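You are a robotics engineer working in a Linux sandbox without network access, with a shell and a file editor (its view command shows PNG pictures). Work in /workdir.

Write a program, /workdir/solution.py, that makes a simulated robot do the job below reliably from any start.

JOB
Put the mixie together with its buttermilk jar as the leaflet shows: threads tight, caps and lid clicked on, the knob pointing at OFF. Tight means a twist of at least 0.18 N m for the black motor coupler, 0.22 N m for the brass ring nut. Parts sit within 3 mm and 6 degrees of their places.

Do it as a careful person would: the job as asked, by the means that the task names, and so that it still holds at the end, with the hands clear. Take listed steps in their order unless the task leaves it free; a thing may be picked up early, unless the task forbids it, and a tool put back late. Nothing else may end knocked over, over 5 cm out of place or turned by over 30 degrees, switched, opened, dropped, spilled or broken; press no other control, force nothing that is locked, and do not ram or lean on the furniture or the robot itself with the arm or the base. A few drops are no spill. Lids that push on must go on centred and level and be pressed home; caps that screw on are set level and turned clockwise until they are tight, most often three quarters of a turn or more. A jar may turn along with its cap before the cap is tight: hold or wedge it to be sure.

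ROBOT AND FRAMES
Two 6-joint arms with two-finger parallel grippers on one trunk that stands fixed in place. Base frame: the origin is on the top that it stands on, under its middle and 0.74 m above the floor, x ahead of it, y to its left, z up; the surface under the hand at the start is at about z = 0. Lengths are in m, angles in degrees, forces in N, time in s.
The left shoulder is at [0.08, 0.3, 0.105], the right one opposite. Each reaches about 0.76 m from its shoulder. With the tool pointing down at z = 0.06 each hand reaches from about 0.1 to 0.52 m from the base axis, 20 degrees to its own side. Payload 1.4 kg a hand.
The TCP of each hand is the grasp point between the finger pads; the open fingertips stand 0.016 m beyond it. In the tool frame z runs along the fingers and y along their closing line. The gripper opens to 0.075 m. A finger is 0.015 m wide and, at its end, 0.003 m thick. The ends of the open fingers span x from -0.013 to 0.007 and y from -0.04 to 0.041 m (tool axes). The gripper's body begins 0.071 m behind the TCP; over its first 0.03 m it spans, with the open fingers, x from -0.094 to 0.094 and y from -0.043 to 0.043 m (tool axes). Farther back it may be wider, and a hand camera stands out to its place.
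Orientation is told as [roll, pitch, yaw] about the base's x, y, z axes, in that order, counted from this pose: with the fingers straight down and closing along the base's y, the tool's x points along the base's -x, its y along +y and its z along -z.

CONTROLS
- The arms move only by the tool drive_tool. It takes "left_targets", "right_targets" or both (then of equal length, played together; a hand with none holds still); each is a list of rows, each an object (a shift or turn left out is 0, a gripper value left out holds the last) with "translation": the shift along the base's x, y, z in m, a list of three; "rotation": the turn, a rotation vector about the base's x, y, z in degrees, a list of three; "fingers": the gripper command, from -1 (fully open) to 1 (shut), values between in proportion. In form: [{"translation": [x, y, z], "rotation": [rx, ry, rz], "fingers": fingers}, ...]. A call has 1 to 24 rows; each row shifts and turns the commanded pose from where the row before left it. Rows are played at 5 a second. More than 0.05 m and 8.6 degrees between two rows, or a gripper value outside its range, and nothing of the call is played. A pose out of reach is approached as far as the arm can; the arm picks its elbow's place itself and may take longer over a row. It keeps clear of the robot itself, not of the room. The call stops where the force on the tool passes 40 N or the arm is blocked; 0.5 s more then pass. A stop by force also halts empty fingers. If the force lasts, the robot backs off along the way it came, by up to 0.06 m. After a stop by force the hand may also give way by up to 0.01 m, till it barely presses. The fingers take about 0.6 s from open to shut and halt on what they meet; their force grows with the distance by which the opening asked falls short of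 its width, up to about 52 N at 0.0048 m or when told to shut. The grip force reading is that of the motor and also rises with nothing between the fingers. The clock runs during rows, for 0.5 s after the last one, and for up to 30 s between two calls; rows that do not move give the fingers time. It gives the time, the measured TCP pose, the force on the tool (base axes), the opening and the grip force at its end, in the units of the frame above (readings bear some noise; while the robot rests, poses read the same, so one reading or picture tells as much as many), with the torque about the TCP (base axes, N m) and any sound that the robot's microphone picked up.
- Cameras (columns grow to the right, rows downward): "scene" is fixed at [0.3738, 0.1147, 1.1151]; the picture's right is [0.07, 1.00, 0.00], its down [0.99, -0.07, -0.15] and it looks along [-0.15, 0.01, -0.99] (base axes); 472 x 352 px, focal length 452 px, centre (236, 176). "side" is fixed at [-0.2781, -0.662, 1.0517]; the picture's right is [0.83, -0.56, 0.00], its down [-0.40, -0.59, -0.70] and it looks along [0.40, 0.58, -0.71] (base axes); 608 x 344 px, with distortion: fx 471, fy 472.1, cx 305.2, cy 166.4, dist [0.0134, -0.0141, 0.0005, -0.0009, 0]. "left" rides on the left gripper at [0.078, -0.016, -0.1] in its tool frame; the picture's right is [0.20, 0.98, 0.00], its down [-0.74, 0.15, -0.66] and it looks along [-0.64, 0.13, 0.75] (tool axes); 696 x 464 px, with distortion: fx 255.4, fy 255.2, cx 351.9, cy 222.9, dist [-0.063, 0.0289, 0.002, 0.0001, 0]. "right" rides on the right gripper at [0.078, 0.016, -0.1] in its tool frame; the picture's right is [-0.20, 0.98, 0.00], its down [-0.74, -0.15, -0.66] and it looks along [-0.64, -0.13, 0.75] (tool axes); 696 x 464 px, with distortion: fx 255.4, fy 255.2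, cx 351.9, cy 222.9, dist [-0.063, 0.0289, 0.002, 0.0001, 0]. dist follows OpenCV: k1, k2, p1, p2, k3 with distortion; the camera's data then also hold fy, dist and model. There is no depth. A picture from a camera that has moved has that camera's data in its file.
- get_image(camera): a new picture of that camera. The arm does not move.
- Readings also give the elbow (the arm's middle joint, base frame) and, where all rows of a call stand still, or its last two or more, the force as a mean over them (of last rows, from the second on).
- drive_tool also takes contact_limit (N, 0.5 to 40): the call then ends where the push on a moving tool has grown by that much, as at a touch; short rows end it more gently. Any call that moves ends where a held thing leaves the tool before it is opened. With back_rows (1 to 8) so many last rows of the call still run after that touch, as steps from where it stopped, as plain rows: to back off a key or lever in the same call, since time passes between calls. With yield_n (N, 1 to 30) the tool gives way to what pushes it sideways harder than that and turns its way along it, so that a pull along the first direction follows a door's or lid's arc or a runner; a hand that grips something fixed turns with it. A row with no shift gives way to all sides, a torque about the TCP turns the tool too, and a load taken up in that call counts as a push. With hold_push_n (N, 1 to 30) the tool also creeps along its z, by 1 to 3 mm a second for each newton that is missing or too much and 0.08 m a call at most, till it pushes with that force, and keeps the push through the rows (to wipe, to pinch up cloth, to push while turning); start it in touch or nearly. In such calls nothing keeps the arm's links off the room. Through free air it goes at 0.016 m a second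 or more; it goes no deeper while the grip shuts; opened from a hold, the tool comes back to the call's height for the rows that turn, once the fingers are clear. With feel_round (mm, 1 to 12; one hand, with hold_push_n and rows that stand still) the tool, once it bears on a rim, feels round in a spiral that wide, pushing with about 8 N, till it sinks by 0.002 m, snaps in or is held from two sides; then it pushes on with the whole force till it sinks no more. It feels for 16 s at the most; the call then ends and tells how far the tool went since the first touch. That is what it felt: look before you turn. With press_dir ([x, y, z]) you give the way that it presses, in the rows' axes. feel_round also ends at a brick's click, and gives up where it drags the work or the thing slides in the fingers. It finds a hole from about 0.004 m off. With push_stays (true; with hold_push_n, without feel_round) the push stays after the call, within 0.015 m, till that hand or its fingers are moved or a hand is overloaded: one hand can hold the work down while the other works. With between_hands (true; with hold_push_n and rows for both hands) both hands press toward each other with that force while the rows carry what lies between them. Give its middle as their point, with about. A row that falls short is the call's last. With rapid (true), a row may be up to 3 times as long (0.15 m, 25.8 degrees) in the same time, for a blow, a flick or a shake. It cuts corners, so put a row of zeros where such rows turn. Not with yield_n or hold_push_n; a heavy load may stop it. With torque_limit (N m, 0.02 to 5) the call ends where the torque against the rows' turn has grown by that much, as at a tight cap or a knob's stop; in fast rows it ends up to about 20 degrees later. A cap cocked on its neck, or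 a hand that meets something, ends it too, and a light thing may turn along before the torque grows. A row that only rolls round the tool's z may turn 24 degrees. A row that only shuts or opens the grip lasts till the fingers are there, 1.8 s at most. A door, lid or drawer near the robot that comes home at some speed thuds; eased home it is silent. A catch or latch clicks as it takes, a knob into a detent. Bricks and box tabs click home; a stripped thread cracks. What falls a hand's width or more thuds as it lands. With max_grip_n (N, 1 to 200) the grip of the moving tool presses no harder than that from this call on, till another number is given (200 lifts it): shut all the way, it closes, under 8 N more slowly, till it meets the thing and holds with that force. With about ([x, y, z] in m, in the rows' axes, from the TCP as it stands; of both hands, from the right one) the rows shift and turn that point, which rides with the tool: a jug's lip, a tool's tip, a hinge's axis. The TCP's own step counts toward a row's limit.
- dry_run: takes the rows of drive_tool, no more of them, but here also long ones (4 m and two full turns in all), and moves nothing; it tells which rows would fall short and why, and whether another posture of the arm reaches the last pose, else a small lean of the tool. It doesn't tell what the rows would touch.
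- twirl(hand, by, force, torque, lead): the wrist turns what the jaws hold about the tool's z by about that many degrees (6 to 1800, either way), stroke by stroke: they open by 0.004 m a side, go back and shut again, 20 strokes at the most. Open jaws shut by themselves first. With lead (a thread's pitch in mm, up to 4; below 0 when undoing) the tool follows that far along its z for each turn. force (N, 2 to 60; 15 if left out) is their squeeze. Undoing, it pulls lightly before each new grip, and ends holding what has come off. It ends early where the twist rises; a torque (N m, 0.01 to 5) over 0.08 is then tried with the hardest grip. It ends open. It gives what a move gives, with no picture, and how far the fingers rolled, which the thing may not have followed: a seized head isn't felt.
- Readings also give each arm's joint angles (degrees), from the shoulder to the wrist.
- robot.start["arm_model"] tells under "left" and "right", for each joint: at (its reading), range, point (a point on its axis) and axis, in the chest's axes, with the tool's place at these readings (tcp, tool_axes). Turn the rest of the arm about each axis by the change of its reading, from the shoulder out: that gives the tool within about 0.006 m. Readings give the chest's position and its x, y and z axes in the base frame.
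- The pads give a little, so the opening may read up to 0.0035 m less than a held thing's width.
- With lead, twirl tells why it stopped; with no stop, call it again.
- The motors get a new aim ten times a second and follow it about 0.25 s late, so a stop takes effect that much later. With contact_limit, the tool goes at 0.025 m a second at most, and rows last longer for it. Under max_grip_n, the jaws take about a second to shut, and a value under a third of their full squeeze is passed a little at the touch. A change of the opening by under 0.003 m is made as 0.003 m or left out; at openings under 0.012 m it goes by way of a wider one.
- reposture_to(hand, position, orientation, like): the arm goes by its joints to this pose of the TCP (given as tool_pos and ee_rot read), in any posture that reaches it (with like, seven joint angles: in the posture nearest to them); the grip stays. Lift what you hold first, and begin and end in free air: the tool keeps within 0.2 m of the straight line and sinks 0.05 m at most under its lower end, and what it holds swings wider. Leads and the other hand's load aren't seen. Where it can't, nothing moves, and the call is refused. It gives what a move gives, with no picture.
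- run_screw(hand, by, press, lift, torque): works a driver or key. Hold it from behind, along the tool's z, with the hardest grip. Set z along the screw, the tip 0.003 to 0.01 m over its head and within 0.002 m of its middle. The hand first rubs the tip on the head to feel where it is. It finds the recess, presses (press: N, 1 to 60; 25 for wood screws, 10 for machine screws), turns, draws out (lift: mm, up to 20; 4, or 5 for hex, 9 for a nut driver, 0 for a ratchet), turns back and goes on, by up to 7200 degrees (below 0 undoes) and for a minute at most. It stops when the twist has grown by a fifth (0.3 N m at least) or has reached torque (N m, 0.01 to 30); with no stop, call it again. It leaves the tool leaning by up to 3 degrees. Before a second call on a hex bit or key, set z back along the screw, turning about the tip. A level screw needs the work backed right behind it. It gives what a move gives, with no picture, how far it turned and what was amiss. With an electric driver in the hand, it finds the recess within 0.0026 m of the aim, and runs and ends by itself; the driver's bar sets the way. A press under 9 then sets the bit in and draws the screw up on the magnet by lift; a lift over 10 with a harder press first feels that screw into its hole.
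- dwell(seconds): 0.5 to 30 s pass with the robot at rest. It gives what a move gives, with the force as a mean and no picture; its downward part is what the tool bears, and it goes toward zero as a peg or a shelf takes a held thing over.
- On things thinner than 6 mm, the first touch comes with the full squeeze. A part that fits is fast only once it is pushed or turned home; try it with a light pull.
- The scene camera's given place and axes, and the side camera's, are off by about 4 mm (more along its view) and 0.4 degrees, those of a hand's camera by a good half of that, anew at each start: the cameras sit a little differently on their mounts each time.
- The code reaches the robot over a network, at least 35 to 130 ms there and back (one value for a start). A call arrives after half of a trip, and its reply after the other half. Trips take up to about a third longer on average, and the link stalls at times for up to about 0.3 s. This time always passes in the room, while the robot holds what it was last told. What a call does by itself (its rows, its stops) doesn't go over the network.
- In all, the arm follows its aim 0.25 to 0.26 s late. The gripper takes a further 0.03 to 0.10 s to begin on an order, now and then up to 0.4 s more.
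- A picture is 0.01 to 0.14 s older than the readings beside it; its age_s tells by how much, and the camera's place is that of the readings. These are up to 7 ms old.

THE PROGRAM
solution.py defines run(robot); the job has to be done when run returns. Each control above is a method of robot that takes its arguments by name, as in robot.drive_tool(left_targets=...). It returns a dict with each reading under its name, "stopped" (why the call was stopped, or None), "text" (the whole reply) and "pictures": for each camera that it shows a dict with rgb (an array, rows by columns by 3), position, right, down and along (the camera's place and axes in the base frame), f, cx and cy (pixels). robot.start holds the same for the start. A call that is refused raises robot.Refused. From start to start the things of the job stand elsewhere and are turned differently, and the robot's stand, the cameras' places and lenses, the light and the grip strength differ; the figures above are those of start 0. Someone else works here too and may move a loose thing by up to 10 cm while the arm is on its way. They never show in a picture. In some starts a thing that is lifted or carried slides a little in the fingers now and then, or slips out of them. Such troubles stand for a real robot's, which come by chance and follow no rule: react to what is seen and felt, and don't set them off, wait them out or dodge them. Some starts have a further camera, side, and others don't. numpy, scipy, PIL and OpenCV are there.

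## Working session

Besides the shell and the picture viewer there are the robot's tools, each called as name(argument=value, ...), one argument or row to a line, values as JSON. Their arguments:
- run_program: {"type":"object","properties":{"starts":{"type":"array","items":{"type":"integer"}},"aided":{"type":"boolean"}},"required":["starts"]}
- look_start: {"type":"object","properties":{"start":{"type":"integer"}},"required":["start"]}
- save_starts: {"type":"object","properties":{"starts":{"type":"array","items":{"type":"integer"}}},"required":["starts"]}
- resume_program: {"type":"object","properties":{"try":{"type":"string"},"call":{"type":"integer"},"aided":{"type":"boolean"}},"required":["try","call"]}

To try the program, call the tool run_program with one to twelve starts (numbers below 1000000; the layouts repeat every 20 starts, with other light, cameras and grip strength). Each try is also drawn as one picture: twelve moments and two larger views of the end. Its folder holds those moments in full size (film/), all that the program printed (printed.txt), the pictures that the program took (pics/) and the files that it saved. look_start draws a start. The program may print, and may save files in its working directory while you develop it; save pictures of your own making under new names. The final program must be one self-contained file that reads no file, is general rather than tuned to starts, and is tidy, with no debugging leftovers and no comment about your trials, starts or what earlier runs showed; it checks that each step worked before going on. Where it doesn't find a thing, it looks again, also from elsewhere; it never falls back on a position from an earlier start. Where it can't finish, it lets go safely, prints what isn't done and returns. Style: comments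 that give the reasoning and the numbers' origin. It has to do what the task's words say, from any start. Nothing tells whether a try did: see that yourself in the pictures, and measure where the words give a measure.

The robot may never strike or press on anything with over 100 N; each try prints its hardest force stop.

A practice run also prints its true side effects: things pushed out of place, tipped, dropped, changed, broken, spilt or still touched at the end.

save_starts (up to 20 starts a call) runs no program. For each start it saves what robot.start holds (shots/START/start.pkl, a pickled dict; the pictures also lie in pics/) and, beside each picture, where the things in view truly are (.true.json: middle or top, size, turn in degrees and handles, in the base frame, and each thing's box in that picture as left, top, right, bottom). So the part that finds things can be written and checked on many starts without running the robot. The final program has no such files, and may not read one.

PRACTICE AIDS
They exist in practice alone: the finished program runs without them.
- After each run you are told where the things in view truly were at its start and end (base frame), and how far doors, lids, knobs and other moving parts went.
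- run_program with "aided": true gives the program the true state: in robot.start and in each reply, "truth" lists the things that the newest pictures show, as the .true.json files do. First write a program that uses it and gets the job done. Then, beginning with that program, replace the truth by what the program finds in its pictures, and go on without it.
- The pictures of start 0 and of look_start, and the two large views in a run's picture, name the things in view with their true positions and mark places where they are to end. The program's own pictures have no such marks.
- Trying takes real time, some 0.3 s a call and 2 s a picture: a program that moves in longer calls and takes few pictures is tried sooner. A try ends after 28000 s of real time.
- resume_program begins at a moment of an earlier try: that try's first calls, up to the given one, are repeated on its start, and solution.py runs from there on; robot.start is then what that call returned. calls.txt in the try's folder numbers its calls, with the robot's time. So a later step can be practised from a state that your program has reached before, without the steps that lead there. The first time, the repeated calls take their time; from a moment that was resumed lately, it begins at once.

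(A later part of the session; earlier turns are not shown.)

```bash
cd /workdir; cat src/p3_belief.py src/p3b_find.py
```

```text
# ---------------------------------------------------------------- what is where
# One Kalman filter holds the arms' errors, the camera mounts and the poses of all parts. Every
# picture corrects it by the edges of the known shapes, so the arms are calibrated as they work.

def spread(shift_mm, turn_degrees):
    """Six standard deviations; each argument is one number or three."""
    return np.r_[np.broadcast_to(shift_mm, 3) * MM, np.radians(np.broadcast_to(turn_degrees, 3))]


def lever(axes, origin, point):
    """How `point` moves and turns when a frame at `origin` is nudged along and about `axes`."""
    return np.block([[axes, -skew(point - origin) @ axes], [np.zeros((3, 3)), axes]])


class Body:
    """A frame with shapes that rides on its parent, or on the table if it has none."""

    def __init__(self, belief, name, shapes, parent, local, sd):
        self.belief, self.name, self.parent, self.local = belief, name, parent, local
        self.shapes = [s if isinstance(s, tuple) else (s, Pose()) for s in shapes]
        self.index = belief.add(self, sd)

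    def base(self):
        return self.parent.pose() if self.parent else Pose()

    def pose(self):
        return self.base() @ self.local

    def jacobian(self, point):
        J = self.parent.jacobian(point) if self.parent else np.zeros((6, len(self.belief.P)))
        J[:, self.index] = lever(self.base().R, self.pose().p, point)
        return J

    def correct(self, d):
        self.local = self.local.nudged(d)

    def attach(self, parent):
        """Change the parent; the pose and all that is known about it stay."""
        pose = self.pose()
        before = self.jacobian(pose.p)
        self.parent = parent
        self.local = self.base().inv() @ pose
        after = self.jacobian(pose.p)
        own = after[:, self.index].copy()
        after[:, self.index] = 0
        F = np.eye(len(self.belief.P))
        F[self.index] = np.linalg.solve(own, before - after)
        self.belief.P = F @ self.belief.P @ F.T

    def loosen(self, sd):
        """The body may have moved by this much (parent's axes)."""
        self.belief.P[self.index, self.index] += np.diag(sd ** 2)

    def reset(self, parent, local, sd):
        self.parent, self.local = parent, local
        self.belief.P[self.index] = 0
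        self.belief.P[:, self.index] = 0
        self.loosen(sd)

    def expect(self, local, sd):
        """Take in that the body rests at this local pose, to within sd."""
        H = np.eye(len(self.belief.P))[self.index]
        self.belief.update(H, local.minus(self.local), np.diag(sd ** 2))

    def hides(self, eye, points, grow):
        hidden = np.zeros(len(points), bool)
        pose = self.pose()
        for shape, offset in self.shapes:
            if not isinstance(shape, Lines):
                back = (pose @ offset).inv()
                hidden |= shape.hides(back(eye), back(points), grow)
        return hidden


class Outline:
    """The visible edge points of one body in one picture."""

    def __init__(self, body, picture, points, tangents):
        camera = picture.camera.pose()
        self.body, self.picture, self.points = body, picture, points
        q = camera.inv()(points)
        self.uv = picture.project(q)
        per_metre = np.stack([(picture.project(q + 1e-5 * axis) - self.uv) / 1e-5 for axis in camera.R], -1)
        along = unit(np.einsum('nij,nj->ni', per_metre, tangents))
        self.normal = np.c_[-along[:, 1], along[:, 0]]
        middle = points.mean(0)
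        # Pixel motion for a nudge of the body against the camera, and that nudge for each state.
        self.flow = np.concatenate([per_metre, np.cross((points - middle)[:, None], per_metre)], -1)
        self.G = body.jacobian(middle) - picture.camera.jacobian(middle)
        # Blur and small errors of the shapes shift a whole outline, most of all in depth.
        sight = middle - camera.p
        pixel = np.linalg.norm(sight) / picture.focal[0]
        size = np.sqrt(((points - middle) ** 2).sum(1).mean())
        self.floor = np.diag(np.r_[[0.15 * pixel] * 3, [0.3 * pixel / size] * 3] ** 2)
        self.floor[:3, :3] += np.outer(sight, sight) * (0.25 * pixel / size) ** 2

    def measure(self, reach):
        """Distance in pixels from each point to the nearest clear edge, and that edge's weight."""
        s = np.arange(-reach - 1, reach + 1.01, 0.5)
        across = self.uv[:, None] + s[:, None] * self.normal[:, None]
        along = (self.normal[:, ::-1] * [1, -1])[:, None]
        colour = sum(self.picture.sample(across + k * along) for k in (-1, 0, 1)) / 3
        slope = np.linalg.norm((colour[:, 2:] - colour[:, :-2]) @ OPPONENT, axis=-1)
        contrast = (slope / (colour[:, 1:-1].mean(-1) + 20))[:, 1:-1]
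        peak = (slope[:, 1:-1] >= slope[:, 2:]) & (slope[:, 1:-1] > slope[:, :-2])
        strength = peak * contrast ** 2 / (contrast ** 2 + 0.06 ** 2)
        k = (strength * np.exp(-0.5 * (s[2:-2] / (0.6 * reach)) ** 2)).argmax(1)
        i = np.arange(len(k))
        a, b, c = slope[i, k], slope[i, k + 1], slope[i, k + 2]
        weight = strength[i, k]
        return np.where(weight > 0, s[k + 2] + 0.25 * (a - c) / np.minimum(a - 2 * b + c, -1e-6), 0), weight

    def agreement(self):
        distance, weight = self.measure(2)
        return float(np.mean(weight * (np.abs(distance) < 1)))

    def score(self, nudges):
        """Mean edge strength under the outline for each of many nudges."""
        pick = slice(None, None, 1 + len(self.uv) // 90)
        uv = self.uv[pick] + np.einsum('nij,kj->kni', self.flow[pick], nudges)
        return self.picture.edge_strength(uv, self.normal[pick]).mean(1)


class Belief:
    def __init__(self):
        self.P = np.zeros((0, 0))
        self.frames = []
        self.random = np.random.default_rng(0)

    def add(self, frame, sd):
        n = len(self.P)
        self.P = block_diag(self.P, np.diag(np.asarray(sd) ** 2))
        self.frames.append(frame)
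        return slice(n, len(self.P))

    def correct(self, d):
        for frame in self.frames:
            frame.correct(d[frame.index])

    def update(self, H, residual, noise):
        K = np.linalg.solve(H @ self.P @ H.T + noise, H @ self.P).T
        self.correct(K @ residual)
        self.shrink(K, H)

    def shrink(self, K, H):
        P = self.P - K @ (H @ self.P)
        self.P = (P + P.T) / 2

    def outlines(self, picture, bodies, solids):
        camera = picture.camera.pose()
        rows = [np.zeros((0, 7))]
        for k, body in enumerate(bodies):
            pose = body.pose()
            for shape, offset in body.shapes:
                frame = pose @ offset
                eye = frame.inv()(camera.p)
                if not isinstance(shape, Convex):
                    points, tangents, _ = shape.edges(eye, 2.5 * np.linalg.norm(eye) / picture.focal[0])
                    rows.append(np.c_[frame(points), tangents @ frame.R.T, np.full(len(points), k)])
        rows = np.vstack(rows)
        rows = rows[picture.inside(camera.inv()(rows[:, :3]), 5)]
        for solid in solids:
            # Keep 1.5 mm away from the outline of another body, whose own edge would mislead.
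            own = rows[:, 6] == (bodies.index(solid) if solid in bodies else -1)
            hidden = solid.hides(camera.p, rows[:, :3], 1.5 * MM)
            hidden[own] = solid.name != 'finger' and solid.hides(camera.p, rows[own, :3], 0.0)
            rows = rows[~hidden]
        groups = [(body, rows[rows[:, 6] == k]) for k, body in enumerate(bodies)]
        return [Outline(body, picture, r[:, :3], r[:, 3:6]) for body, r in groups if len(r) >= 10]

    def search(self, outlines):
        """Sample the present uncertainty for the state that lays the outlines on edges."""
        G = np.vstack([o.G for o in outlines])
        pixels = block_diag(*[np.linalg.qr(o.flow.reshape(-1, 6) / np.sqrt(len(o.uv)), mode='r') for o in outlines])
        values, vectors = np.linalg.eigh(pixels @ G @ self.P @ G.T @ pixels.T)
        wide = values > 1.0
        if not wide.any():
            return np.zeros(len(self.P))
        modes = self.P @ G.T @ pixels.T @ vectors[:, wide] / np.sqrt(values[wide])
        nudges = (G @ modes).reshape(len(outlines), 6, -1)
        best = np.zeros((1, wide.sum()))
        cov = np.eye(wide.sum())
        for count in (2500, 1000, 600, 400, 400, 400) if values.max() > 9 else (400, 300, 200):
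            tries = best[self.random.integers(len(best), size=count)]
            tries = np.vstack([best, tries + self.random.normal(size=tries.shape) @ np.linalg.cholesky(cov).T])
            score = sum(np.sqrt(len(o.uv)) * o.score(tries @ n.T) for o, n in zip(outlines, nudges))
            order = np.argsort(0.04 * (tries ** 2).sum(1) - score)
            best = tries[order[:6]]
            cov = 0.4 * np.atleast_2d(np.cov(tries[order[:25]].T)) + np.diag(0.2 / values[wide])
        return modes @ best[0]

    def fit(self, pictures, bodies, solids):
        """Correct the state by these pictures; tells how well each body's outline agrees (0 to 1)."""
        def outlines(skip=()):
            return [o for p in pictures for o in self.outlines(p, bodies + p.fingers, solids)
                    if (o.body, o.picture) not in skip]

        seen = outlines()
        if not seen:
            return {}
        moved = self.search(seen)
        self.correct(moved)
        agreement, poor = {}, []
        for reach in (4, 2.5, 2):
            seen = outlines(poor)
            if reach == 2:
                agreement = {(o.body, o.picture): (o.agreement(), len(o.uv)) for o in seen}
                poor = [key for key, (a, _) in agreement.items() if a < 0.3]
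                seen = [o for o in seen if (o.body, o.picture) not in poor]
            if not seen:
                self.correct(-moved)
                return {}
            edges = [(np.einsum('ni,nij->nj', o.normal, o.flow),) + o.measure(reach) for o in seen]
            step = np.zeros(len(self.P))
            for _ in range(3):
                H, z, noise = [], [], []
                for o, (A, distance, weight) in zip(seen, edges):
                    w = np.sqrt(weight / (1 + ((distance - A @ (o.G @ step)) / (0.3 * reach)) ** 2))
                    Q, S = np.linalg.qr(A * w[:, None])
                    H.append(S @ o.G)
                    z.append(Q.T @ (w * distance))
                    noise.append(0.8 * np.eye(6) + S @ o.floor @ S.T)
                H = np.vstack(H)
                K = np.linalg.solve(H @ self.P @ H.T + block_diag(*noise), H @ self.P).T
                step = K @ (np.hstack(z) + H @ moved) - moved
            self.correct(step)
            moved = moved + step
        self.shrink(K, H)
        result = {}
        for (body, _), pair in agreement.items():
            result.setdefault(body.name, []).append(pair)
        return {name: float(np.average([a for a, _ in v], weights=[n for _, n in v])) for name, v in result.items()}


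# ---------------------------------------------------------------- finding a part anew

class Tint:
    """A colour as two ratios that shade leaves alone, and its range of brightness."""

    def __init__(self, red, yellow, darkest, brightest):
        self.ratios, self.darkest, self.brightest = np.array([red, yellow]), darkest, brightest
        self.width = 0.17 + 0.22 * np.hypot(red, yellow)  # colour casts shift the ratios by about 0.1

    def likeness(self, rgb):
        colour = rgb @ OPPONENT
        light = colour[..., 0]
        off = (((colour[..., 1:] / (light[..., None] + 10) - self.ratios) / self.width) ** 2).sum(-1)
        off += (np.log((light + 1) / (np.clip(light, self.darkest, self.brightest) + 1)) / 0.3) ** 2
        return 1 / (1 + off ** 2)


RED, BLACK = Tint(0.72, 0.3, 25, 120), Tint(-0.02, -0.02, 0, 55)
WHITE, STEEL = Tint(-0.01, 0.05, 85, 255), Tint(0, 0.03, 30, 255)
# Each part's colour, and radius and height (mm) of a circle on its upper face that shows it.
FACES = {
    'motor': (RED, 51, 114), 'shield': (Tint(-0.04, -0.04, 65, 200), 12, 8.5), 'coupler': (BLACK, 12, 19.5),
    'spindle': (Tint(0.01, 0.1, 70, 255), 11, 15.5), 'foot': (BLACK, 34, 45), 'jar': (STEEL, 52, 64),
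    'seal': (Tint(0.84, 0.5, 35, 170), 20, 5.5), 'nut': (Tint(0.22, 0.65, 35, 200), 18, 11.5),
    'spacer': (Tint(0.47, 0.71, 45, 200), 7, 8.5), 'whipper': (STEEL, 18, 4), 'lid': (WHITE, 42, 14),
    'cap': (Tint(-0.31, -0.66, 25, 170), 5, 17.5), 'stopper': (RED, 8, 21.5), 'knob': (WHITE, 12, 18.5)}


def patch(xs, ys, z):
    return np.array([(x, y, z) for x in xs for y in ys], float)


# Coloured places (mm) that tell how a part is turned: the panel, the lugs, the handle, the pointer.
MARKS = {'motor': (RED, patch((-134, -122, -104), np.linspace(-36, 36, 9), PANEL_Z + 0.5)),
         'foot': (BLACK, thrice(patch((51, 53), (-4, -2, 0, 2, 4), 9))),
         'jar': (BLACK, patch((-4, 0, 4), (-70, -76, -82, -88), 55)),
         'knob': (RED, np.array([(4, 1, 18.5), (4, -1, 18.5), (6, 0, 18.5), (8, 0, 18.5), (10, 0, 18.5)]))}


def colour_at(picture, tint, points, solids):
    """How like `tint` the picture is at these points, and which of them can be seen."""
    camera = picture.camera.pose()
    q = camera.inv()(points)
    seen = picture.inside(q, 2)
    for solid in solids:
        seen[seen] = ~solid.hides(camera.p, points[seen], 0.0)
    return tint.likeness(picture.sample(picture.project(q))) * seen, seen


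def likely_places(picture, name, level, solids):
    """Where an upright part on this level would show its colour and its outline, best first."""
    camera, (tint, radius, height), shape = picture.camera.pose(), FACES[name], SHAPES[name][0]
    cell = 1.5 * MM
    xs, ys = (np.arange(max(c - 0.33, low), min(c + 0.33, high), cell)
              for c, low, high in zip(camera.p, (0.03, -0.7), (0.555, 0.7)))
    grid = np.stack([*np.meshgrid(xs, ys), np.full((len(ys), len(xs)), level)], -1)
    like, seen = colour_at(picture, tint, grid + height * MM * Z, [])

    def round_about(image, r):
        n = int(round(r / cell))
        kernel = cv2.circle(np.zeros((2 * n + 1, 2 * n + 1), np.float32), (n, n), n, 1)
        return cv2.filter2D(image.astype(np.float32), -1, kernel / kernel.sum(), borderType=cv2.BORDER_CONSTANT)

    within, outside = round_about(like, radius * MM), round_about(like, shape.rz[:, 0].max() + 7 * MM)
    places = grid[(within > 0.45) & (within > outside + 0.08)]
    places = places[::1 + len(places) // 20000]
    offset = camera.p - places
    distance = np.hypot(offset[:, 0], offset[:, 1])
    band, score = (np.arctan2(distance, offset[:, 2]) / 0.1).astype(int), np.zeros(len(places))
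    for k in np.unique(band):
        points, tangents, _ = shape.edges(eye := np.array([np.tan(0.1 * k + 0.05), 0, 1]) * offset[0, 2], 2 * MM)
        pick = np.flatnonzero(~shape.hides(eye, points))
        pick = pick[np.linspace(0, len(pick) - 1, 40).astype(int)]
        facing = rot(np.arctan2(offset[band == k, 1:2], offset[band == k, :1]) * Z).transpose(0, 2, 1)
        a, b = (picture.project(camera.inv()(places[band == k, None] + p[pick] @ facing))
                for p in (points, points + MM * tangents))
        score[band == k] = picture.edge_strength(a, (b - a)[..., ::-1] * [-1, 1]).mean(1)
    order = np.argsort(-score)
    places = places[order[score[order] > 0.2]]
    for solid in solids:
        places = places[~solid.hides(camera.p, places + height * MM * Z, 0.0)]
    while len(places):
        yield places[0]
        places = places[np.linalg.norm(places - places[0], axis=1) > 12 * MM]


def turn_of(picture, body, solids):
    """By how many degrees the body has to be turned to bring its mark onto that in the picture."""
    tint, points = MARKS[body.name]
    angles = np.arange(-180, 180, 1.5)
    like, seen = colour_at(picture, tint, body.pose()(points * MM @ rot(np.radians(-angles)[:, None] * Z)), solids)
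    score = like.sum(1) / np.maximum(seen.sum(1), len(points) / (3 if body.name == 'foot' else 1.2))
    k = score.argmax()
    if score[k] < 0.25 + np.percentile(score, 30):
        return None
    off = wrap(angles - angles[k])
    return angles[k] + np.average(off, weights=np.maximum(score - 0.7 * score[k], 0) * (np.abs(off) < 40))


def sightings(picture, name, level, solids, count=3):
    """Poses at which the part may stand in this picture, each with its agreement from 0 to 1."""
    found = []
    for place in itertools.islice(likely_places(picture, name, level, solids), count):
        scratch, view = Belief(), copy.copy(picture)
        view.camera, view.fingers = Body(scratch, 'camera', [], None, picture.camera.pose(), spread(0, 0)), []
        body = Body(scratch, name, SHAPES[name][:1], None, Pose(None, place), spread(2, [1.5, 1.5, 0]))
        sight = np.r_[place - view.camera.pose().p, 0, 0, 0]
        scratch.P[body.index, body.index] += 0.04 ** 2 * np.outer(sight, sight)  # heights are unsure
        agreement = scratch.fit([view], [body], solids + [body]).get(name, 0)
        tint, radius, height = FACES[name]
        like, seen = colour_at(view, tint, body.pose()(ring_of(radius, height, 24)[None] * MM), solids)
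        if name in MARKS:
            angle = turn_of(view, body, solids + [body])
            if angle is None:
                continue
            body.local = body.local @ Pose(turn(Z, angle))
        found.append((agreement * min(1.0, like.mean() / 0.6), body.pose()))
    return sorted(found, key=lambda f: -f[0])
```

```bash
cd /workdir; cat src/p4_arm.py src/p5_bench.py
```

```text
# ---------------------------------------------------------------- the arms

DOWN = np.diag([-1.0, 1.0, -1.0])  # the tool's axes at roll, pitch and yaw zero
FULL_GAP = 75 * MM
# Fitted to calibration pictures: how far each joint gives per N m of weight, and half its play.
SAG = np.radians([0, 0.06, 0.08, 0.22, 0.35, 0.35])
PLAY = np.radians([0.12, 0.04, 0.04, 0, 0.04, 0])
STIFFNESS = np.array([80, 80, 80, 10, 10, 10.0])  # N m for each radian that a joint lags its command


class Failed(Exception):
    """A step did not work."""


def hand_at(tip, yaw, lean):
    """Tool pose with the fingertips at `tip`, pointing `lean` degrees off the vertical toward `yaw`.

    The closing line stays level, so the pads lie flat on an upright part at any lean.
    """
    R = turn(Z, yaw) @ turn(Y, -lean) @ DOWN
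    return Pose(R, tip - R @ TIP)


class Arm:
    """Kinematics and error model of one arm. `pose()` is where the tool truly is."""

    def __init__(self, belief, start, side):
        self.belief, self.side = belief, side
        model = start['arm_model'][side]
        chest = Pose(np.array(start['chest axes']).T, start['chest position'])
        self.used = [i for i, axis in enumerate(model['axis']) if any(axis)]
        self.axes = unit(np.array(model['axis'])[self.used]) @ chest.R.T
        self.points = chest(np.array(model['point'])[self.used])
        self.q0 = np.radians(model['at'])[self.used]
        self.tool0 = chest @ Pose(rot(rotvec(np.array(model['tool_axes']).T)), model['tcp'])
        self.limits = np.radians(np.array(model['range'])[self.used] + [1.5, -1.5])
        self.limits[2, 0] = np.radians(24)  # rows fall short before the elbow is straight
        # Errors: joint zeros, sag, joint scale, a passing rest that fades as the arm moves, and
        # the seat of each joint on the link before it.
        self.passing = np.radians([0.07, 0.05, 0.05, 0.06, 0.08, 0.08])
        sd = np.r_[np.radians([0.5, 0.6, 0.6, 1.8, 1.5, 2.8]), np.radians([0.001, 0.02, 0.02, 0.1, 0.1, 0.1]),
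                   [0.003] * 6, self.passing, spread([5, 2.5, 1.5], 0.25), np.tile(spread(0.8, 0.12), 5)]
        self.errors = np.zeros(len(sd))
        self.index = belief.add(self, sd)
        self.q, self.slack, self.cache = self.q0, np.zeros(6), None
        self.gap, self.held, self.held_gap, self.trim = FULL_GAP, None, 0.0, np.zeros(6)
        self.command = self.read = self.tool_reading(start)
        self.mount = self.read.inv() @ Picture(start['pictures'][side]).given
        self.camera = Body(belief, 'camera', [], self, self.mount, spread(2.3, 0.15))
        self.hand = Body(belief, 'hand', hand_shapes(self.mount.p[1] / MM), self, Pose(), spread(0, 0))
        self.fingers = [Body(belief, 'finger', finger_shapes(s), self, Pose(), spread(0, 0)) for s in (1, -1)]
        self.take(start)

    def tool_reading(self, reply):
        R = Rotation.from_euler('xyz', reply[self.side + '_ee_rot'], degrees=True).as_matrix()
        return Pose(R @ DOWN, reply[self.side + '_tool_pos'])

    def take(self, reply):
        self.gap = reply[self.side + '_finger_gap']
        self.force = np.array(reply[self.side + '_wrist_force'])
        self.torque = np.array(reply[self.side + '_ft_torque'])
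        for finger, s in zip(self.fingers, (1, -1)):
            finger.local = Pose(None, Y * s * self.gap / 2)
        self.arrive(self.tool_reading(reply), np.radians(reply[self.side + '_joint angles'])[self.used])

    def arrive(self, read, near):
        q = self.solve(read, near, lambda q: (self.nominal(q), self.twists(q)))
        fade = np.exp(-np.abs(q - self.q).sum() / np.radians(25) - 0.03)
        self.slack, self.q, self.read, self.cache = self.slack_at(q), q, read, None
        i = np.arange(18, 24) + self.index.start
        self.errors[18:24] *= fade
        self.belief.P[i] *= fade
        self.belief.P[:, i] *= fade
        self.belief.P[i, i] += (1 - fade ** 2) * self.passing ** 2

    def slack_at(self, q):
        return np.clip(self.slack + 0.5 * (q - self.q), -PLAY, PLAY)

    def links(self, q):
        """Rigid motion (R, t) of each link away from its place in the arm model; q may be a batch."""
        R, t, out = np.broadcast_to(np.eye(3), q.shape[:-1] + (3, 3)), 0.0, []
        for j, (axis, point) in enumerate(zip(self.axes, self.points)):
            K, a = skew(axis), (q[..., j] - self.q0[j])[..., None, None]
            following = R @ (np.eye(3) + np.sin(a) * K + (1 - np.cos(a)) * (K @ K))
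            R, t = following, t + (R - following) @ point
            out.append((R, t))
        return out

    def nominal(self, q):
        return Pose(*self.links(q)[-1]) @ self.tool0

    def joints(self, q):
        links = self.links(q)
        return (np.array([R @ a for (R, _), a in zip(links, self.axes)]),
                np.array([R @ p + t for (R, t), p in zip(links, self.points)]),
                links[-1][0] @ self.tool0.p + links[-1][1], [np.eye(3)] + [R for R, _ in links[:-1]])

    def twists(self, q):
        axes, points, tcp, _ = self.joints(q)
        return np.c_[np.cross(axes, tcp - points), axes].T

    def model(self, q):
        """The true tool pose at these joint readings, and how it changes with the errors."""
        axes, p, tcp, seats = self.joints(q)
        twists = np.c_[np.cross(axes, tcp - p), axes].T
        # Rough masses (kg) beyond each joint; the sag figures were fitted with the same ones.
        mass = np.array([0, 1.5, 1.0, 0.45, 0.4, 0.78])
        middles = np.array([p[0], (p[1] + p[2]) / 2, (p[2] + p[3]) / 2, p[4], p[5], 0.65 * p[5] + 0.35 * tcp])
        torque = np.array([np.cross(mass[j:] @ (middles[j:] - p[j]), -9.81 * Z) @ axes[j] for j in range(6)])
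        zero, sag, scale, passing = self.errors[:24].reshape(4, 6)
        seating = np.hstack([lever(R, point, tcp) for R, point in zip(seats, p)])
        bent = q + zero + (SAG + sag) * torque + scale * (q - self.q0) + passing - self.slack_at(q)
        return (self.nominal(bent).nudged(seating @ self.errors[24:]),
                np.c_[twists, twists * torque, twists * (q - self.q0), twists, seating])

    def state(self):
        self.cache = self.cache or self.model(self.q)
        return self.cache

    def pose(self):
        return self.state()[0]

    def tip(self):
        return self.pose()(TIP)

    def jacobian(self, point):
        J = np.zeros((6, len(self.belief.P)))
        J[:, self.index] = lever(np.eye(3), self.pose().p, point) @ self.state()[1]
        return J

    def correct(self, d):
        self.errors, self.cache = self.errors + d, None

    @staticmethod
    def solve(target, q, model):
        for _ in range(40):
            pose, J = model(q)
            miss = target.minus(pose)
            if np.abs(miss).max() < 2e-5:
                break
            step = np.linalg.solve(J[:, :6].T @ J[:, :6] + 1e-6 * np.eye(6), J[:, :6].T @ miss)
            q = q + step / max(1.0, np.abs(step).max() / 0.4)
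        return q

    def reach(self, target):
        """Joint readings that put the tool truly at `target`, or None."""
        q = np.radians([0, 15, 90, 60, 90, 0])
        q[0] = np.radians(self.bearing(target.p)) * self.axes[0, 2]
        q = self.solve(target, q, lambda q: (self.nominal(q), self.twists(q)))
        if np.abs(target.minus(self.nominal(q))).max() > 1e-3 or self.beyond(q) > 0.1:
            return None
        q = self.solve(target, q, self.model)
        return q if self.beyond(q) <= 0 else None

    def aim(self, target, force=(0, 0, 0), point=TIP, torque=(0, 0, 0)):
        """The command that puts the tool truly at `target` while that point of it exerts this force."""
        q = self.solve(target.nudged(self.trim), self.q, self.model)
        if self.beyond(q) > np.radians(5):
            raise Failed(f'a pose is out of the {self.side} arm\'s reach')
        q = q + self.twists(q).T @ np.r_[force, np.cross(target.R @ point, force) + torque] / STIFFNESS
        return self.nominal(np.clip(q, *(self.limits + np.radians([-1.2, 1.2])).T))

    def beyond(self, q):
        return np.maximum(self.limits[:, 0] - q, q - self.limits[:, 1]).max(-1)

    def bearing(self, point):
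        return heading(point - self.points[0])

    def balls(self, q, gap=None, load=True):
        """Middles (for a batch of q) and radii of balls that cover the arm and what it holds."""
        half, eye_y = (self.gap if gap is None else gap) / 2 / MM, self.mount.p[1] / MM
        hand = [(-44, 0, -110, 36), (-44, 0, -155, 36), (88, eye_y, -110, 20), (45, eye_y / 2, -112, 14)]
        for s in (1, -1):
            hand += [(-78, s * 28, -77, 22), (-10, s * 28, -77, 22)]
            hand += [(x, s * (half + y), z, r) for x, y, z, r in (
                (1, 0, 10, 6), (-5, 0, -2, 10), (-10, 2, -20, 15), (-4, 10, -52, 15), (-38, 8, -38, 15),
                (-75, 10, -64, 16))]
        hand = np.array(hand) * MM
        if self.held and load:
            radius, height = size_of(self.held.name)
            rim = np.vstack([ring_of(max(radius - 0.01, 0), z, 6) for z in (0.005, height - 0.005)]
                            + [offset.p for _, offset in self.held.shapes[2:]])
            hand = np.vstack([hand, np.c_[self.held.local(rim), np.full(len(rim), 0.011)]])
        links, p = self.links(q), self.points
        groups = [(1, [(p[1] + p[2]) / 2, p[2]], [0.045, 0.055]), (2, np.linspace(p[2], p[3], 5)[1:], [0.042] * 4),
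                  (3, [p[4]], [0.042]), (4, [p[5]], [0.038]), (5, self.tool0(hand[:, :3]), hand[:, 3])]
        middles = [np.array(c) @ np.swapaxes(links[j][0], -1, -2) + links[j][1][..., None, :] for j, c, _ in groups]
        return np.concatenate(middles, -2), np.hstack([r for _, _, r in groups])


# ---------------------------------------------------------------- moving and looking

ROOM = 25 * MM  # kept free round a travelling arm; it trails and sags by up to 10 mm
# Height and its leeway for what doesn't lie on a tray's floor: the motor, and two parts on pegs.
LEVELS = {'motor': (0, 0.3 * MM), 'seal': (9 * MM, 5 * MM), 'spacer': (9 * MM, 5 * MM)}
USUAL = {'jar': 0.55, 'foot': 0.62, 'motor': 0.7, 'spindle': 0.72}  # agreement where it is not about 0.8


class Bench:
    """The robot and the things round it: safe moves, and looks that keep the belief right."""

    def __init__(self, robot):
        self.robot = robot
        self.belief = Belief()
        self.left, self.right = self.arms = [Arm(self.belief, robot.start, side) for side in ('left', 'right')]
        self.parts, self.pictures, self.agreement = {}, [], {}

    def other(self, arm):
        return self.right if arm is self.left else self.left

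    # ---- looking

    def snap(self, arm):
        return Picture(self.robot.get_image(camera=arm.side)['pictures'][arm.side], arm.camera, arm.fingers)

    def solids(self):
        return list(self.parts.values()) + [body for arm in self.arms for body in [arm.hand] + arm.fingers]

    def look(self, arms, first=None):
        """Take pictures and correct the belief by the parts nearby; tells how well each one agrees."""
        self.pictures = [self.snap(arm) for arm in arms]
        return self.refit(first)

    def refit(self, first=None):
        near = [part for name, part in sorted(self.parts.items(), key=lambda item: item[0] != first)
                if min(np.linalg.norm(part.pose().p - p.camera.pose().p) for p in self.pictures) < 0.38]
        self.agreement = self.belief.fit(self.pictures, near, self.solids())
        return self.agreement

    def scan(self, picture, names):
        """Seek these parts by their looks alone, and tell which were found."""
        camera = picture.camera
        solids = [solid for solid in self.solids() if solid.name not in names]
        found = []
        for name in names:
            level, leeway = LEVELS.get(name, (4 * MM, 3 * MM))
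            for agreement, pose in sightings(picture, name, level, solids):
                J = camera.jacobian(pose.p)[2]
                off = (pose.p[2] - level) ** 2 / (leeway ** 2 + J @ self.belief.P @ J + (4 * MM) ** 2)
                found.append((agreement / USUAL.get(name, 0.8) - 0.03 * off, name, pose, camera.pose().inv() @ pose))
        taken = {n: self.parts[n].pose() for n, a in self.agreement.items()
                 if a > 0.4 and n in self.parts and n not in names and self.parts[n].parent is None}
        for quality, name, pose, relative in sorted(found, key=lambda f: -f[0]):
            if quality < 0.72 or name in taken or any(
                    np.hypot(*(pose.p - other.p)[:2]) < 0.8 * (size_of(name)[0] + size_of(n)[0])
                    for n, other in taken.items()):
                continue
            dbg('sight', name, round(quality, 2), pose.p * 1e3, round(heading(pose.R[:, 0])))
            taken[name] = pose
            if not self.recognise(name, camera, camera.pose() @ relative):
                self.adopt(name, camera, relative)
        return [name for name in names if name in taken]

    def recognise(self, name, camera, pose):
        """Take in a sighting if the arm's errors explain it; they don't if the part has been moved."""
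        part = self.parts.get(name)
        if part is None or part.parent is not None:
            return False
        H = (part.jacobian(pose.p) - camera.jacobian(pose.p))[:3]
        sight = pose.p - camera.pose().p
        noise = (2 * MM) ** 2 * np.eye(3) + 0.04 ** 2 * np.outer(sight, sight)
        miss = pose.p - part.pose().p
        if miss @ np.linalg.solve(H @ self.belief.P @ H.T + noise, miss) > 20:
            return False
        self.belief.update(H, miss, noise)
        return True

    def adopt(self, name, camera, relative):
        """Start afresh with a part that stands upright where this camera sees it."""
        dbg('adopt', name)
        if name not in self.parts:
            self.parts[name] = Body(self.belief, name, SHAPES[name], None, Pose(), spread(0, 0))
        part, sight = self.parts[name], np.r_[relative.p, 0, 0, 0]
        part.reset(camera, relative, spread(1.5, 5))
        self.belief.P[part.index, part.index] += 0.05 ** 2 * np.outer(sight, sight)
        part.attach(None)
        level, leeway = LEVELS.get(name, (4 * MM, 3 * MM))
        upright = Pose(swing(part.local.R[:, 2], Z) @ part.local.R, [*part.local.p[:2], level])
        part.expect(upright, spread([999, 999, leeway / MM], [0.3, 0.3, 999]))

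    # ---- free room

    def posts(self, ignore=()):
        """Upright cylinders (x, y, radius, top) that cover all that stands on the table."""
        posts = [(0, 0, 0.06, 2.0)] + [(*arm.points[0][:2], 0.055, 0.14) for arm in self.arms]  # trunk, shoulders
        for name, part in self.parts.items():
            if name in ignore or part.parent in self.arms:
                continue
            pose = part.pose()
            radius, height = size_of(name) / MM
            own = {'motor': [(0, 0, 96, 45), (0, 0, 86, 98), (0, 0, 56, 117), (KNOB_X, 0, 48, 45)],
                   'jar': [(0, 0, 60, 68), (0, -72, 12, 56), (0, -92, 12, 56)],
                   'foot': [(0, 0, 52, 47), (0, 0, 15, 65)], 'spindle': [(0, 0, 16, 15), (0, 0, 5, 76)],
                   'lid': [(0, 0, 62, 13), (0, 0, 17, 27)]}.get(name, [(0, 0, radius, height)])
            for x, y, r, top in np.array(own) * MM:
                p = pose([x, y, top])
                posts.append((p[0], p[1], r, p[2]))
        return np.array(posts)

    def clearance(self, arm, q, posts, others=None, table=True, **shape):
        """Free room round the arm for a batch of joint readings; `others` lists postures of the other arm."""
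        c, r = arm.balls(q, **shape)
        side = np.hypot(c[..., :1] - posts[:, 0], c[..., 1:2] - posts[:, 1]) - posts[:, 2]
        over = c[..., 2:] - posts[:, 3]
        free = (np.hypot(np.maximum(side, 0), np.maximum(over, 0)) + np.minimum(np.maximum(side, over), 0)).min(-1)
        # The leaflet leans on the wall beyond the trays.
        free = np.minimum(free, 0.87 * (0.555 - c[..., 0]) + 0.49 * np.minimum(c[..., 2], 0.25))
        if table:
            free = np.minimum(free, c[..., 2])
        for posture in [self.other(arm).q] if others is None else others:
            oc, orad = self.other(arm).balls(posture)
            apart = np.sqrt(np.maximum((c * c).sum(-1)[..., None] + (oc * oc).sum(-1) - 2 * c @ oc.T, 0)) - orad
            free = np.minimum(free, apart.min(-1))
        return (free - r).min(-1)

    def minimise(self, cost, start, sd, count, rounds):
        """Random search that narrows down round its best tries."""
        best = np.array([start])
        for k in range(rounds):
            tries = best[self.belief.random.integers(len(best), size=count)]
            if k < 2:
                tries = tries + self.belief.random.normal(size=tries.shape) * sd / (1 + k)
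            else:
                a, b = (best[self.belief.random.integers(len(best), size=count)] for _ in range(2))
                tries = tries + 0.6 * (a - b) + self.belief.random.normal(size=tries.shape) * sd * 0.7 ** (k + 2)
            tries = np.concatenate([best, tries])
            best = tries[np.argsort(cost(tries))[:count // 8]]
        return best[0]

    def route(self, arm, goal):
        """Joint readings along a way to `goal` that keeps clear of everything."""
        posts = self.posts()
        ends = np.array([arm.q, goal])
        f = np.linspace(0, 1, 25)[:, None]
        blend = np.hstack([(1 - f) ** 3, 3 * f * (1 - f) ** 2, 3 * f * f * (1 - f), f ** 3])
        at_ends = self.clearance(arm, ends, posts) - 2 * MM
        tips = [arm.nominal(q).p for q in ends]

        def paths(vias):
            q = blend[:, [0, 3]] @ ends + blend[:, 1:3] @ vias
            return np.clip(q, np.minimum(arm.limits[:, 0], arm.q), np.maximum(arm.limits[:, 1], arm.q))

        def lack(q):
            R, t = arm.links(q)[-1]
            tcp = R @ arm.tool0.p + t
            wanted = np.minimum(*(c + 0.3 * np.linalg.norm(tcp - p, axis=-1) for c, p in zip(at_ends, tips)))
            return np.maximum(np.minimum(wanted, ROOM) - self.clearance(arm, q, posts), 0)

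        def cost(vias):
            q = paths(vias)
            return np.linalg.norm(np.diff(q, axis=1), axis=-1).sum(1) + 60 * lack(q).sum(1)

        vias = np.linspace(*ends, 4)[1:3]
        for width in (1, 1.6, 2.5):
            if lack(paths(vias)).max() > (0 if width == 1 else 4 * MM):
                vias = self.minimise(cost, vias, width * np.radians([10, 20, 20, 25, 8, 8]), 48, 7)
        if lack(paths(vias)).max() > 15 * MM:
            raise Failed(f'no clear way for the {arm.side} arm')
        return paths(vias)

    # ---- moving

    def play(self, arm, rows, **options):
        reply = self.robot.drive_tool(**{arm.side + '_targets': rows}, **options)
        for each in self.arms:
            each.take(reply)
        return reply

    def drive(self, arm, readings, gap=None, still=2, step=30 * MM, **options):
        """Command the tool through these poses, given as they would be read.

        Two still rows at the end let the soft joints settle to about 1 mm.
        """
        rows = []
        for pose in readings:
            d = pose.minus(arm.command)
            n = int(max(np.linalg.norm(d[:3]) / step, np.linalg.norm(d[3:]) / np.radians(8.4))) + 1
            rows += [{'translation': (d[:3] / n).tolist(), 'rotation': np.degrees(d[3:] / n).tolist()}] * n
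            arm.command = pose
        rows += [{'translation': [0, 0, 0]}] * still
        if gap is not None:
            rows[0] = dict(rows[0], fingers=float(np.clip(1 - 2 * gap / FULL_GAP, -1, 1)))
        for first in range(0, len(rows), 24):
            reply = self.play(arm, rows[first:first + 24], **options)
            if reply['stopped']:
                arm.command = arm.read
            if arm.held and arm.gap < 0.5 * arm.held_gap:
                self.lose(arm)
            if reply['stopped']:
                if 'torque_limit' not in options:
                    raise Failed(f'the {arm.side} arm was stopped: {reply["stopped"]}')
                break
        return reply

    def lose(self, arm):
        part, arm.held = arm.held, None
        part.reset(None, Pose(None, part.pose().p * [1, 1, 0]), spread(0, 0))
        raise Failed(f'the {part.name} slipped out of the fingers')

    def slide(self, arm, targets, **options):
        """Straight moves through true tool poses."""
        return self.drive(arm, [arm.aim(target) for target in targets], **options)

    def travel(self, arm, goal, gap=None):
        """Go to joint readings or to a true tool pose, round whatever is in the way."""
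        q = arm.reach(goal) if isinstance(goal, Pose) else goal
        if q is None:
            raise Failed(f'a pose is out of the {arm.side} arm\'s reach')
        arm.trim = np.zeros(6)
        for _ in range(3):
            poses = [arm.read]
            way = [arm.nominal(k) for k in self.route(arm, q)]
            for pose, following in zip(way[1:], way[2:]):
                d = following.minus(poses[-1])
                if np.linalg.norm(d[:3]) > 30 * MM or np.linalg.norm(d[3:]) > np.radians(8.4):
                    poses.append(pose)
            self.drive(arm, poses[1:] + way[-1:], gap)
            miss = arm.read.minus(arm.command)
            if np.linalg.norm(miss[:3]) < 12 * MM and np.linalg.norm(miss[3:]) < np.radians(4):
                if not arm.held:  # where the command stands can't be read; on average it is where the tool rests
                    arm.command = arm.command.nudged(0.2 * miss)
                return
            arm.command = arm.read
        raise Failed(f'the {arm.side} arm does not get to where it is sent')

    def settle(self, arm, target, within, point=TIP):
        """In free air, work a point of the tool onto its place.

        Each try comes down from above, so that the joints' friction acts as it will on the way further down.
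        """
        for _ in range(5):
            self.slide(arm, [target.shifted(rise * MM * Z) for rise in (8, 5, 2.5, 0)], step=15 * MM)
            shift = target(point) - arm.pose()(point)
            twist = target.minus(arm.pose())[3:]
            dbg('settle', shift * 1e3, np.degrees(twist))
            if np.linalg.norm(shift + arm.trim[:3]) > 14 * MM:
                raise Failed(f'something is in the {arm.side} hand\'s way')
            good = np.linalg.norm(shift * [1, 1, 0.6]) < within and np.linalg.norm(twist) < np.radians(1)
            arm.trim += (0.3 if good else 0.85) * np.r_[shift - np.cross(twist, target.R @ point), twist]
            if good:
                break

    def viewpoint(self, arm, target, eye, others=None):
        """Joint readings that put the camera near `eye` with `target` in view beside the fingers."""
        posts = self.posts()
        camera = arm.tool0 @ arm.mount

        def cost(q):
            R, t = arm.links(q)[-1]
            p = R @ camera.p + t
            seen = unit(np.einsum('ki,kij->kj', target - p, R @ camera.R))
            across, down = np.arctan2(seen[:, :2], seen[:, 2:]).T
            lack = np.maximum(ROOM + 8 * MM - self.clearance(arm, q, posts, others), 0)
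            return (((p - eye) ** 2).sum(1) / 0.025 ** 2 + (across / 0.4) ** 4 + ((down + 0.46) / 0.06) ** 2
                    + lack / MM + 300 * np.maximum(arm.beyond(q) + 0.03, 0) + 0.3 * ((q - arm.q) ** 2).sum(1))

        return self.minimise(cost, arm.q, np.radians([30, 30, 30, 40, 30, 60]), 320, 22)
```

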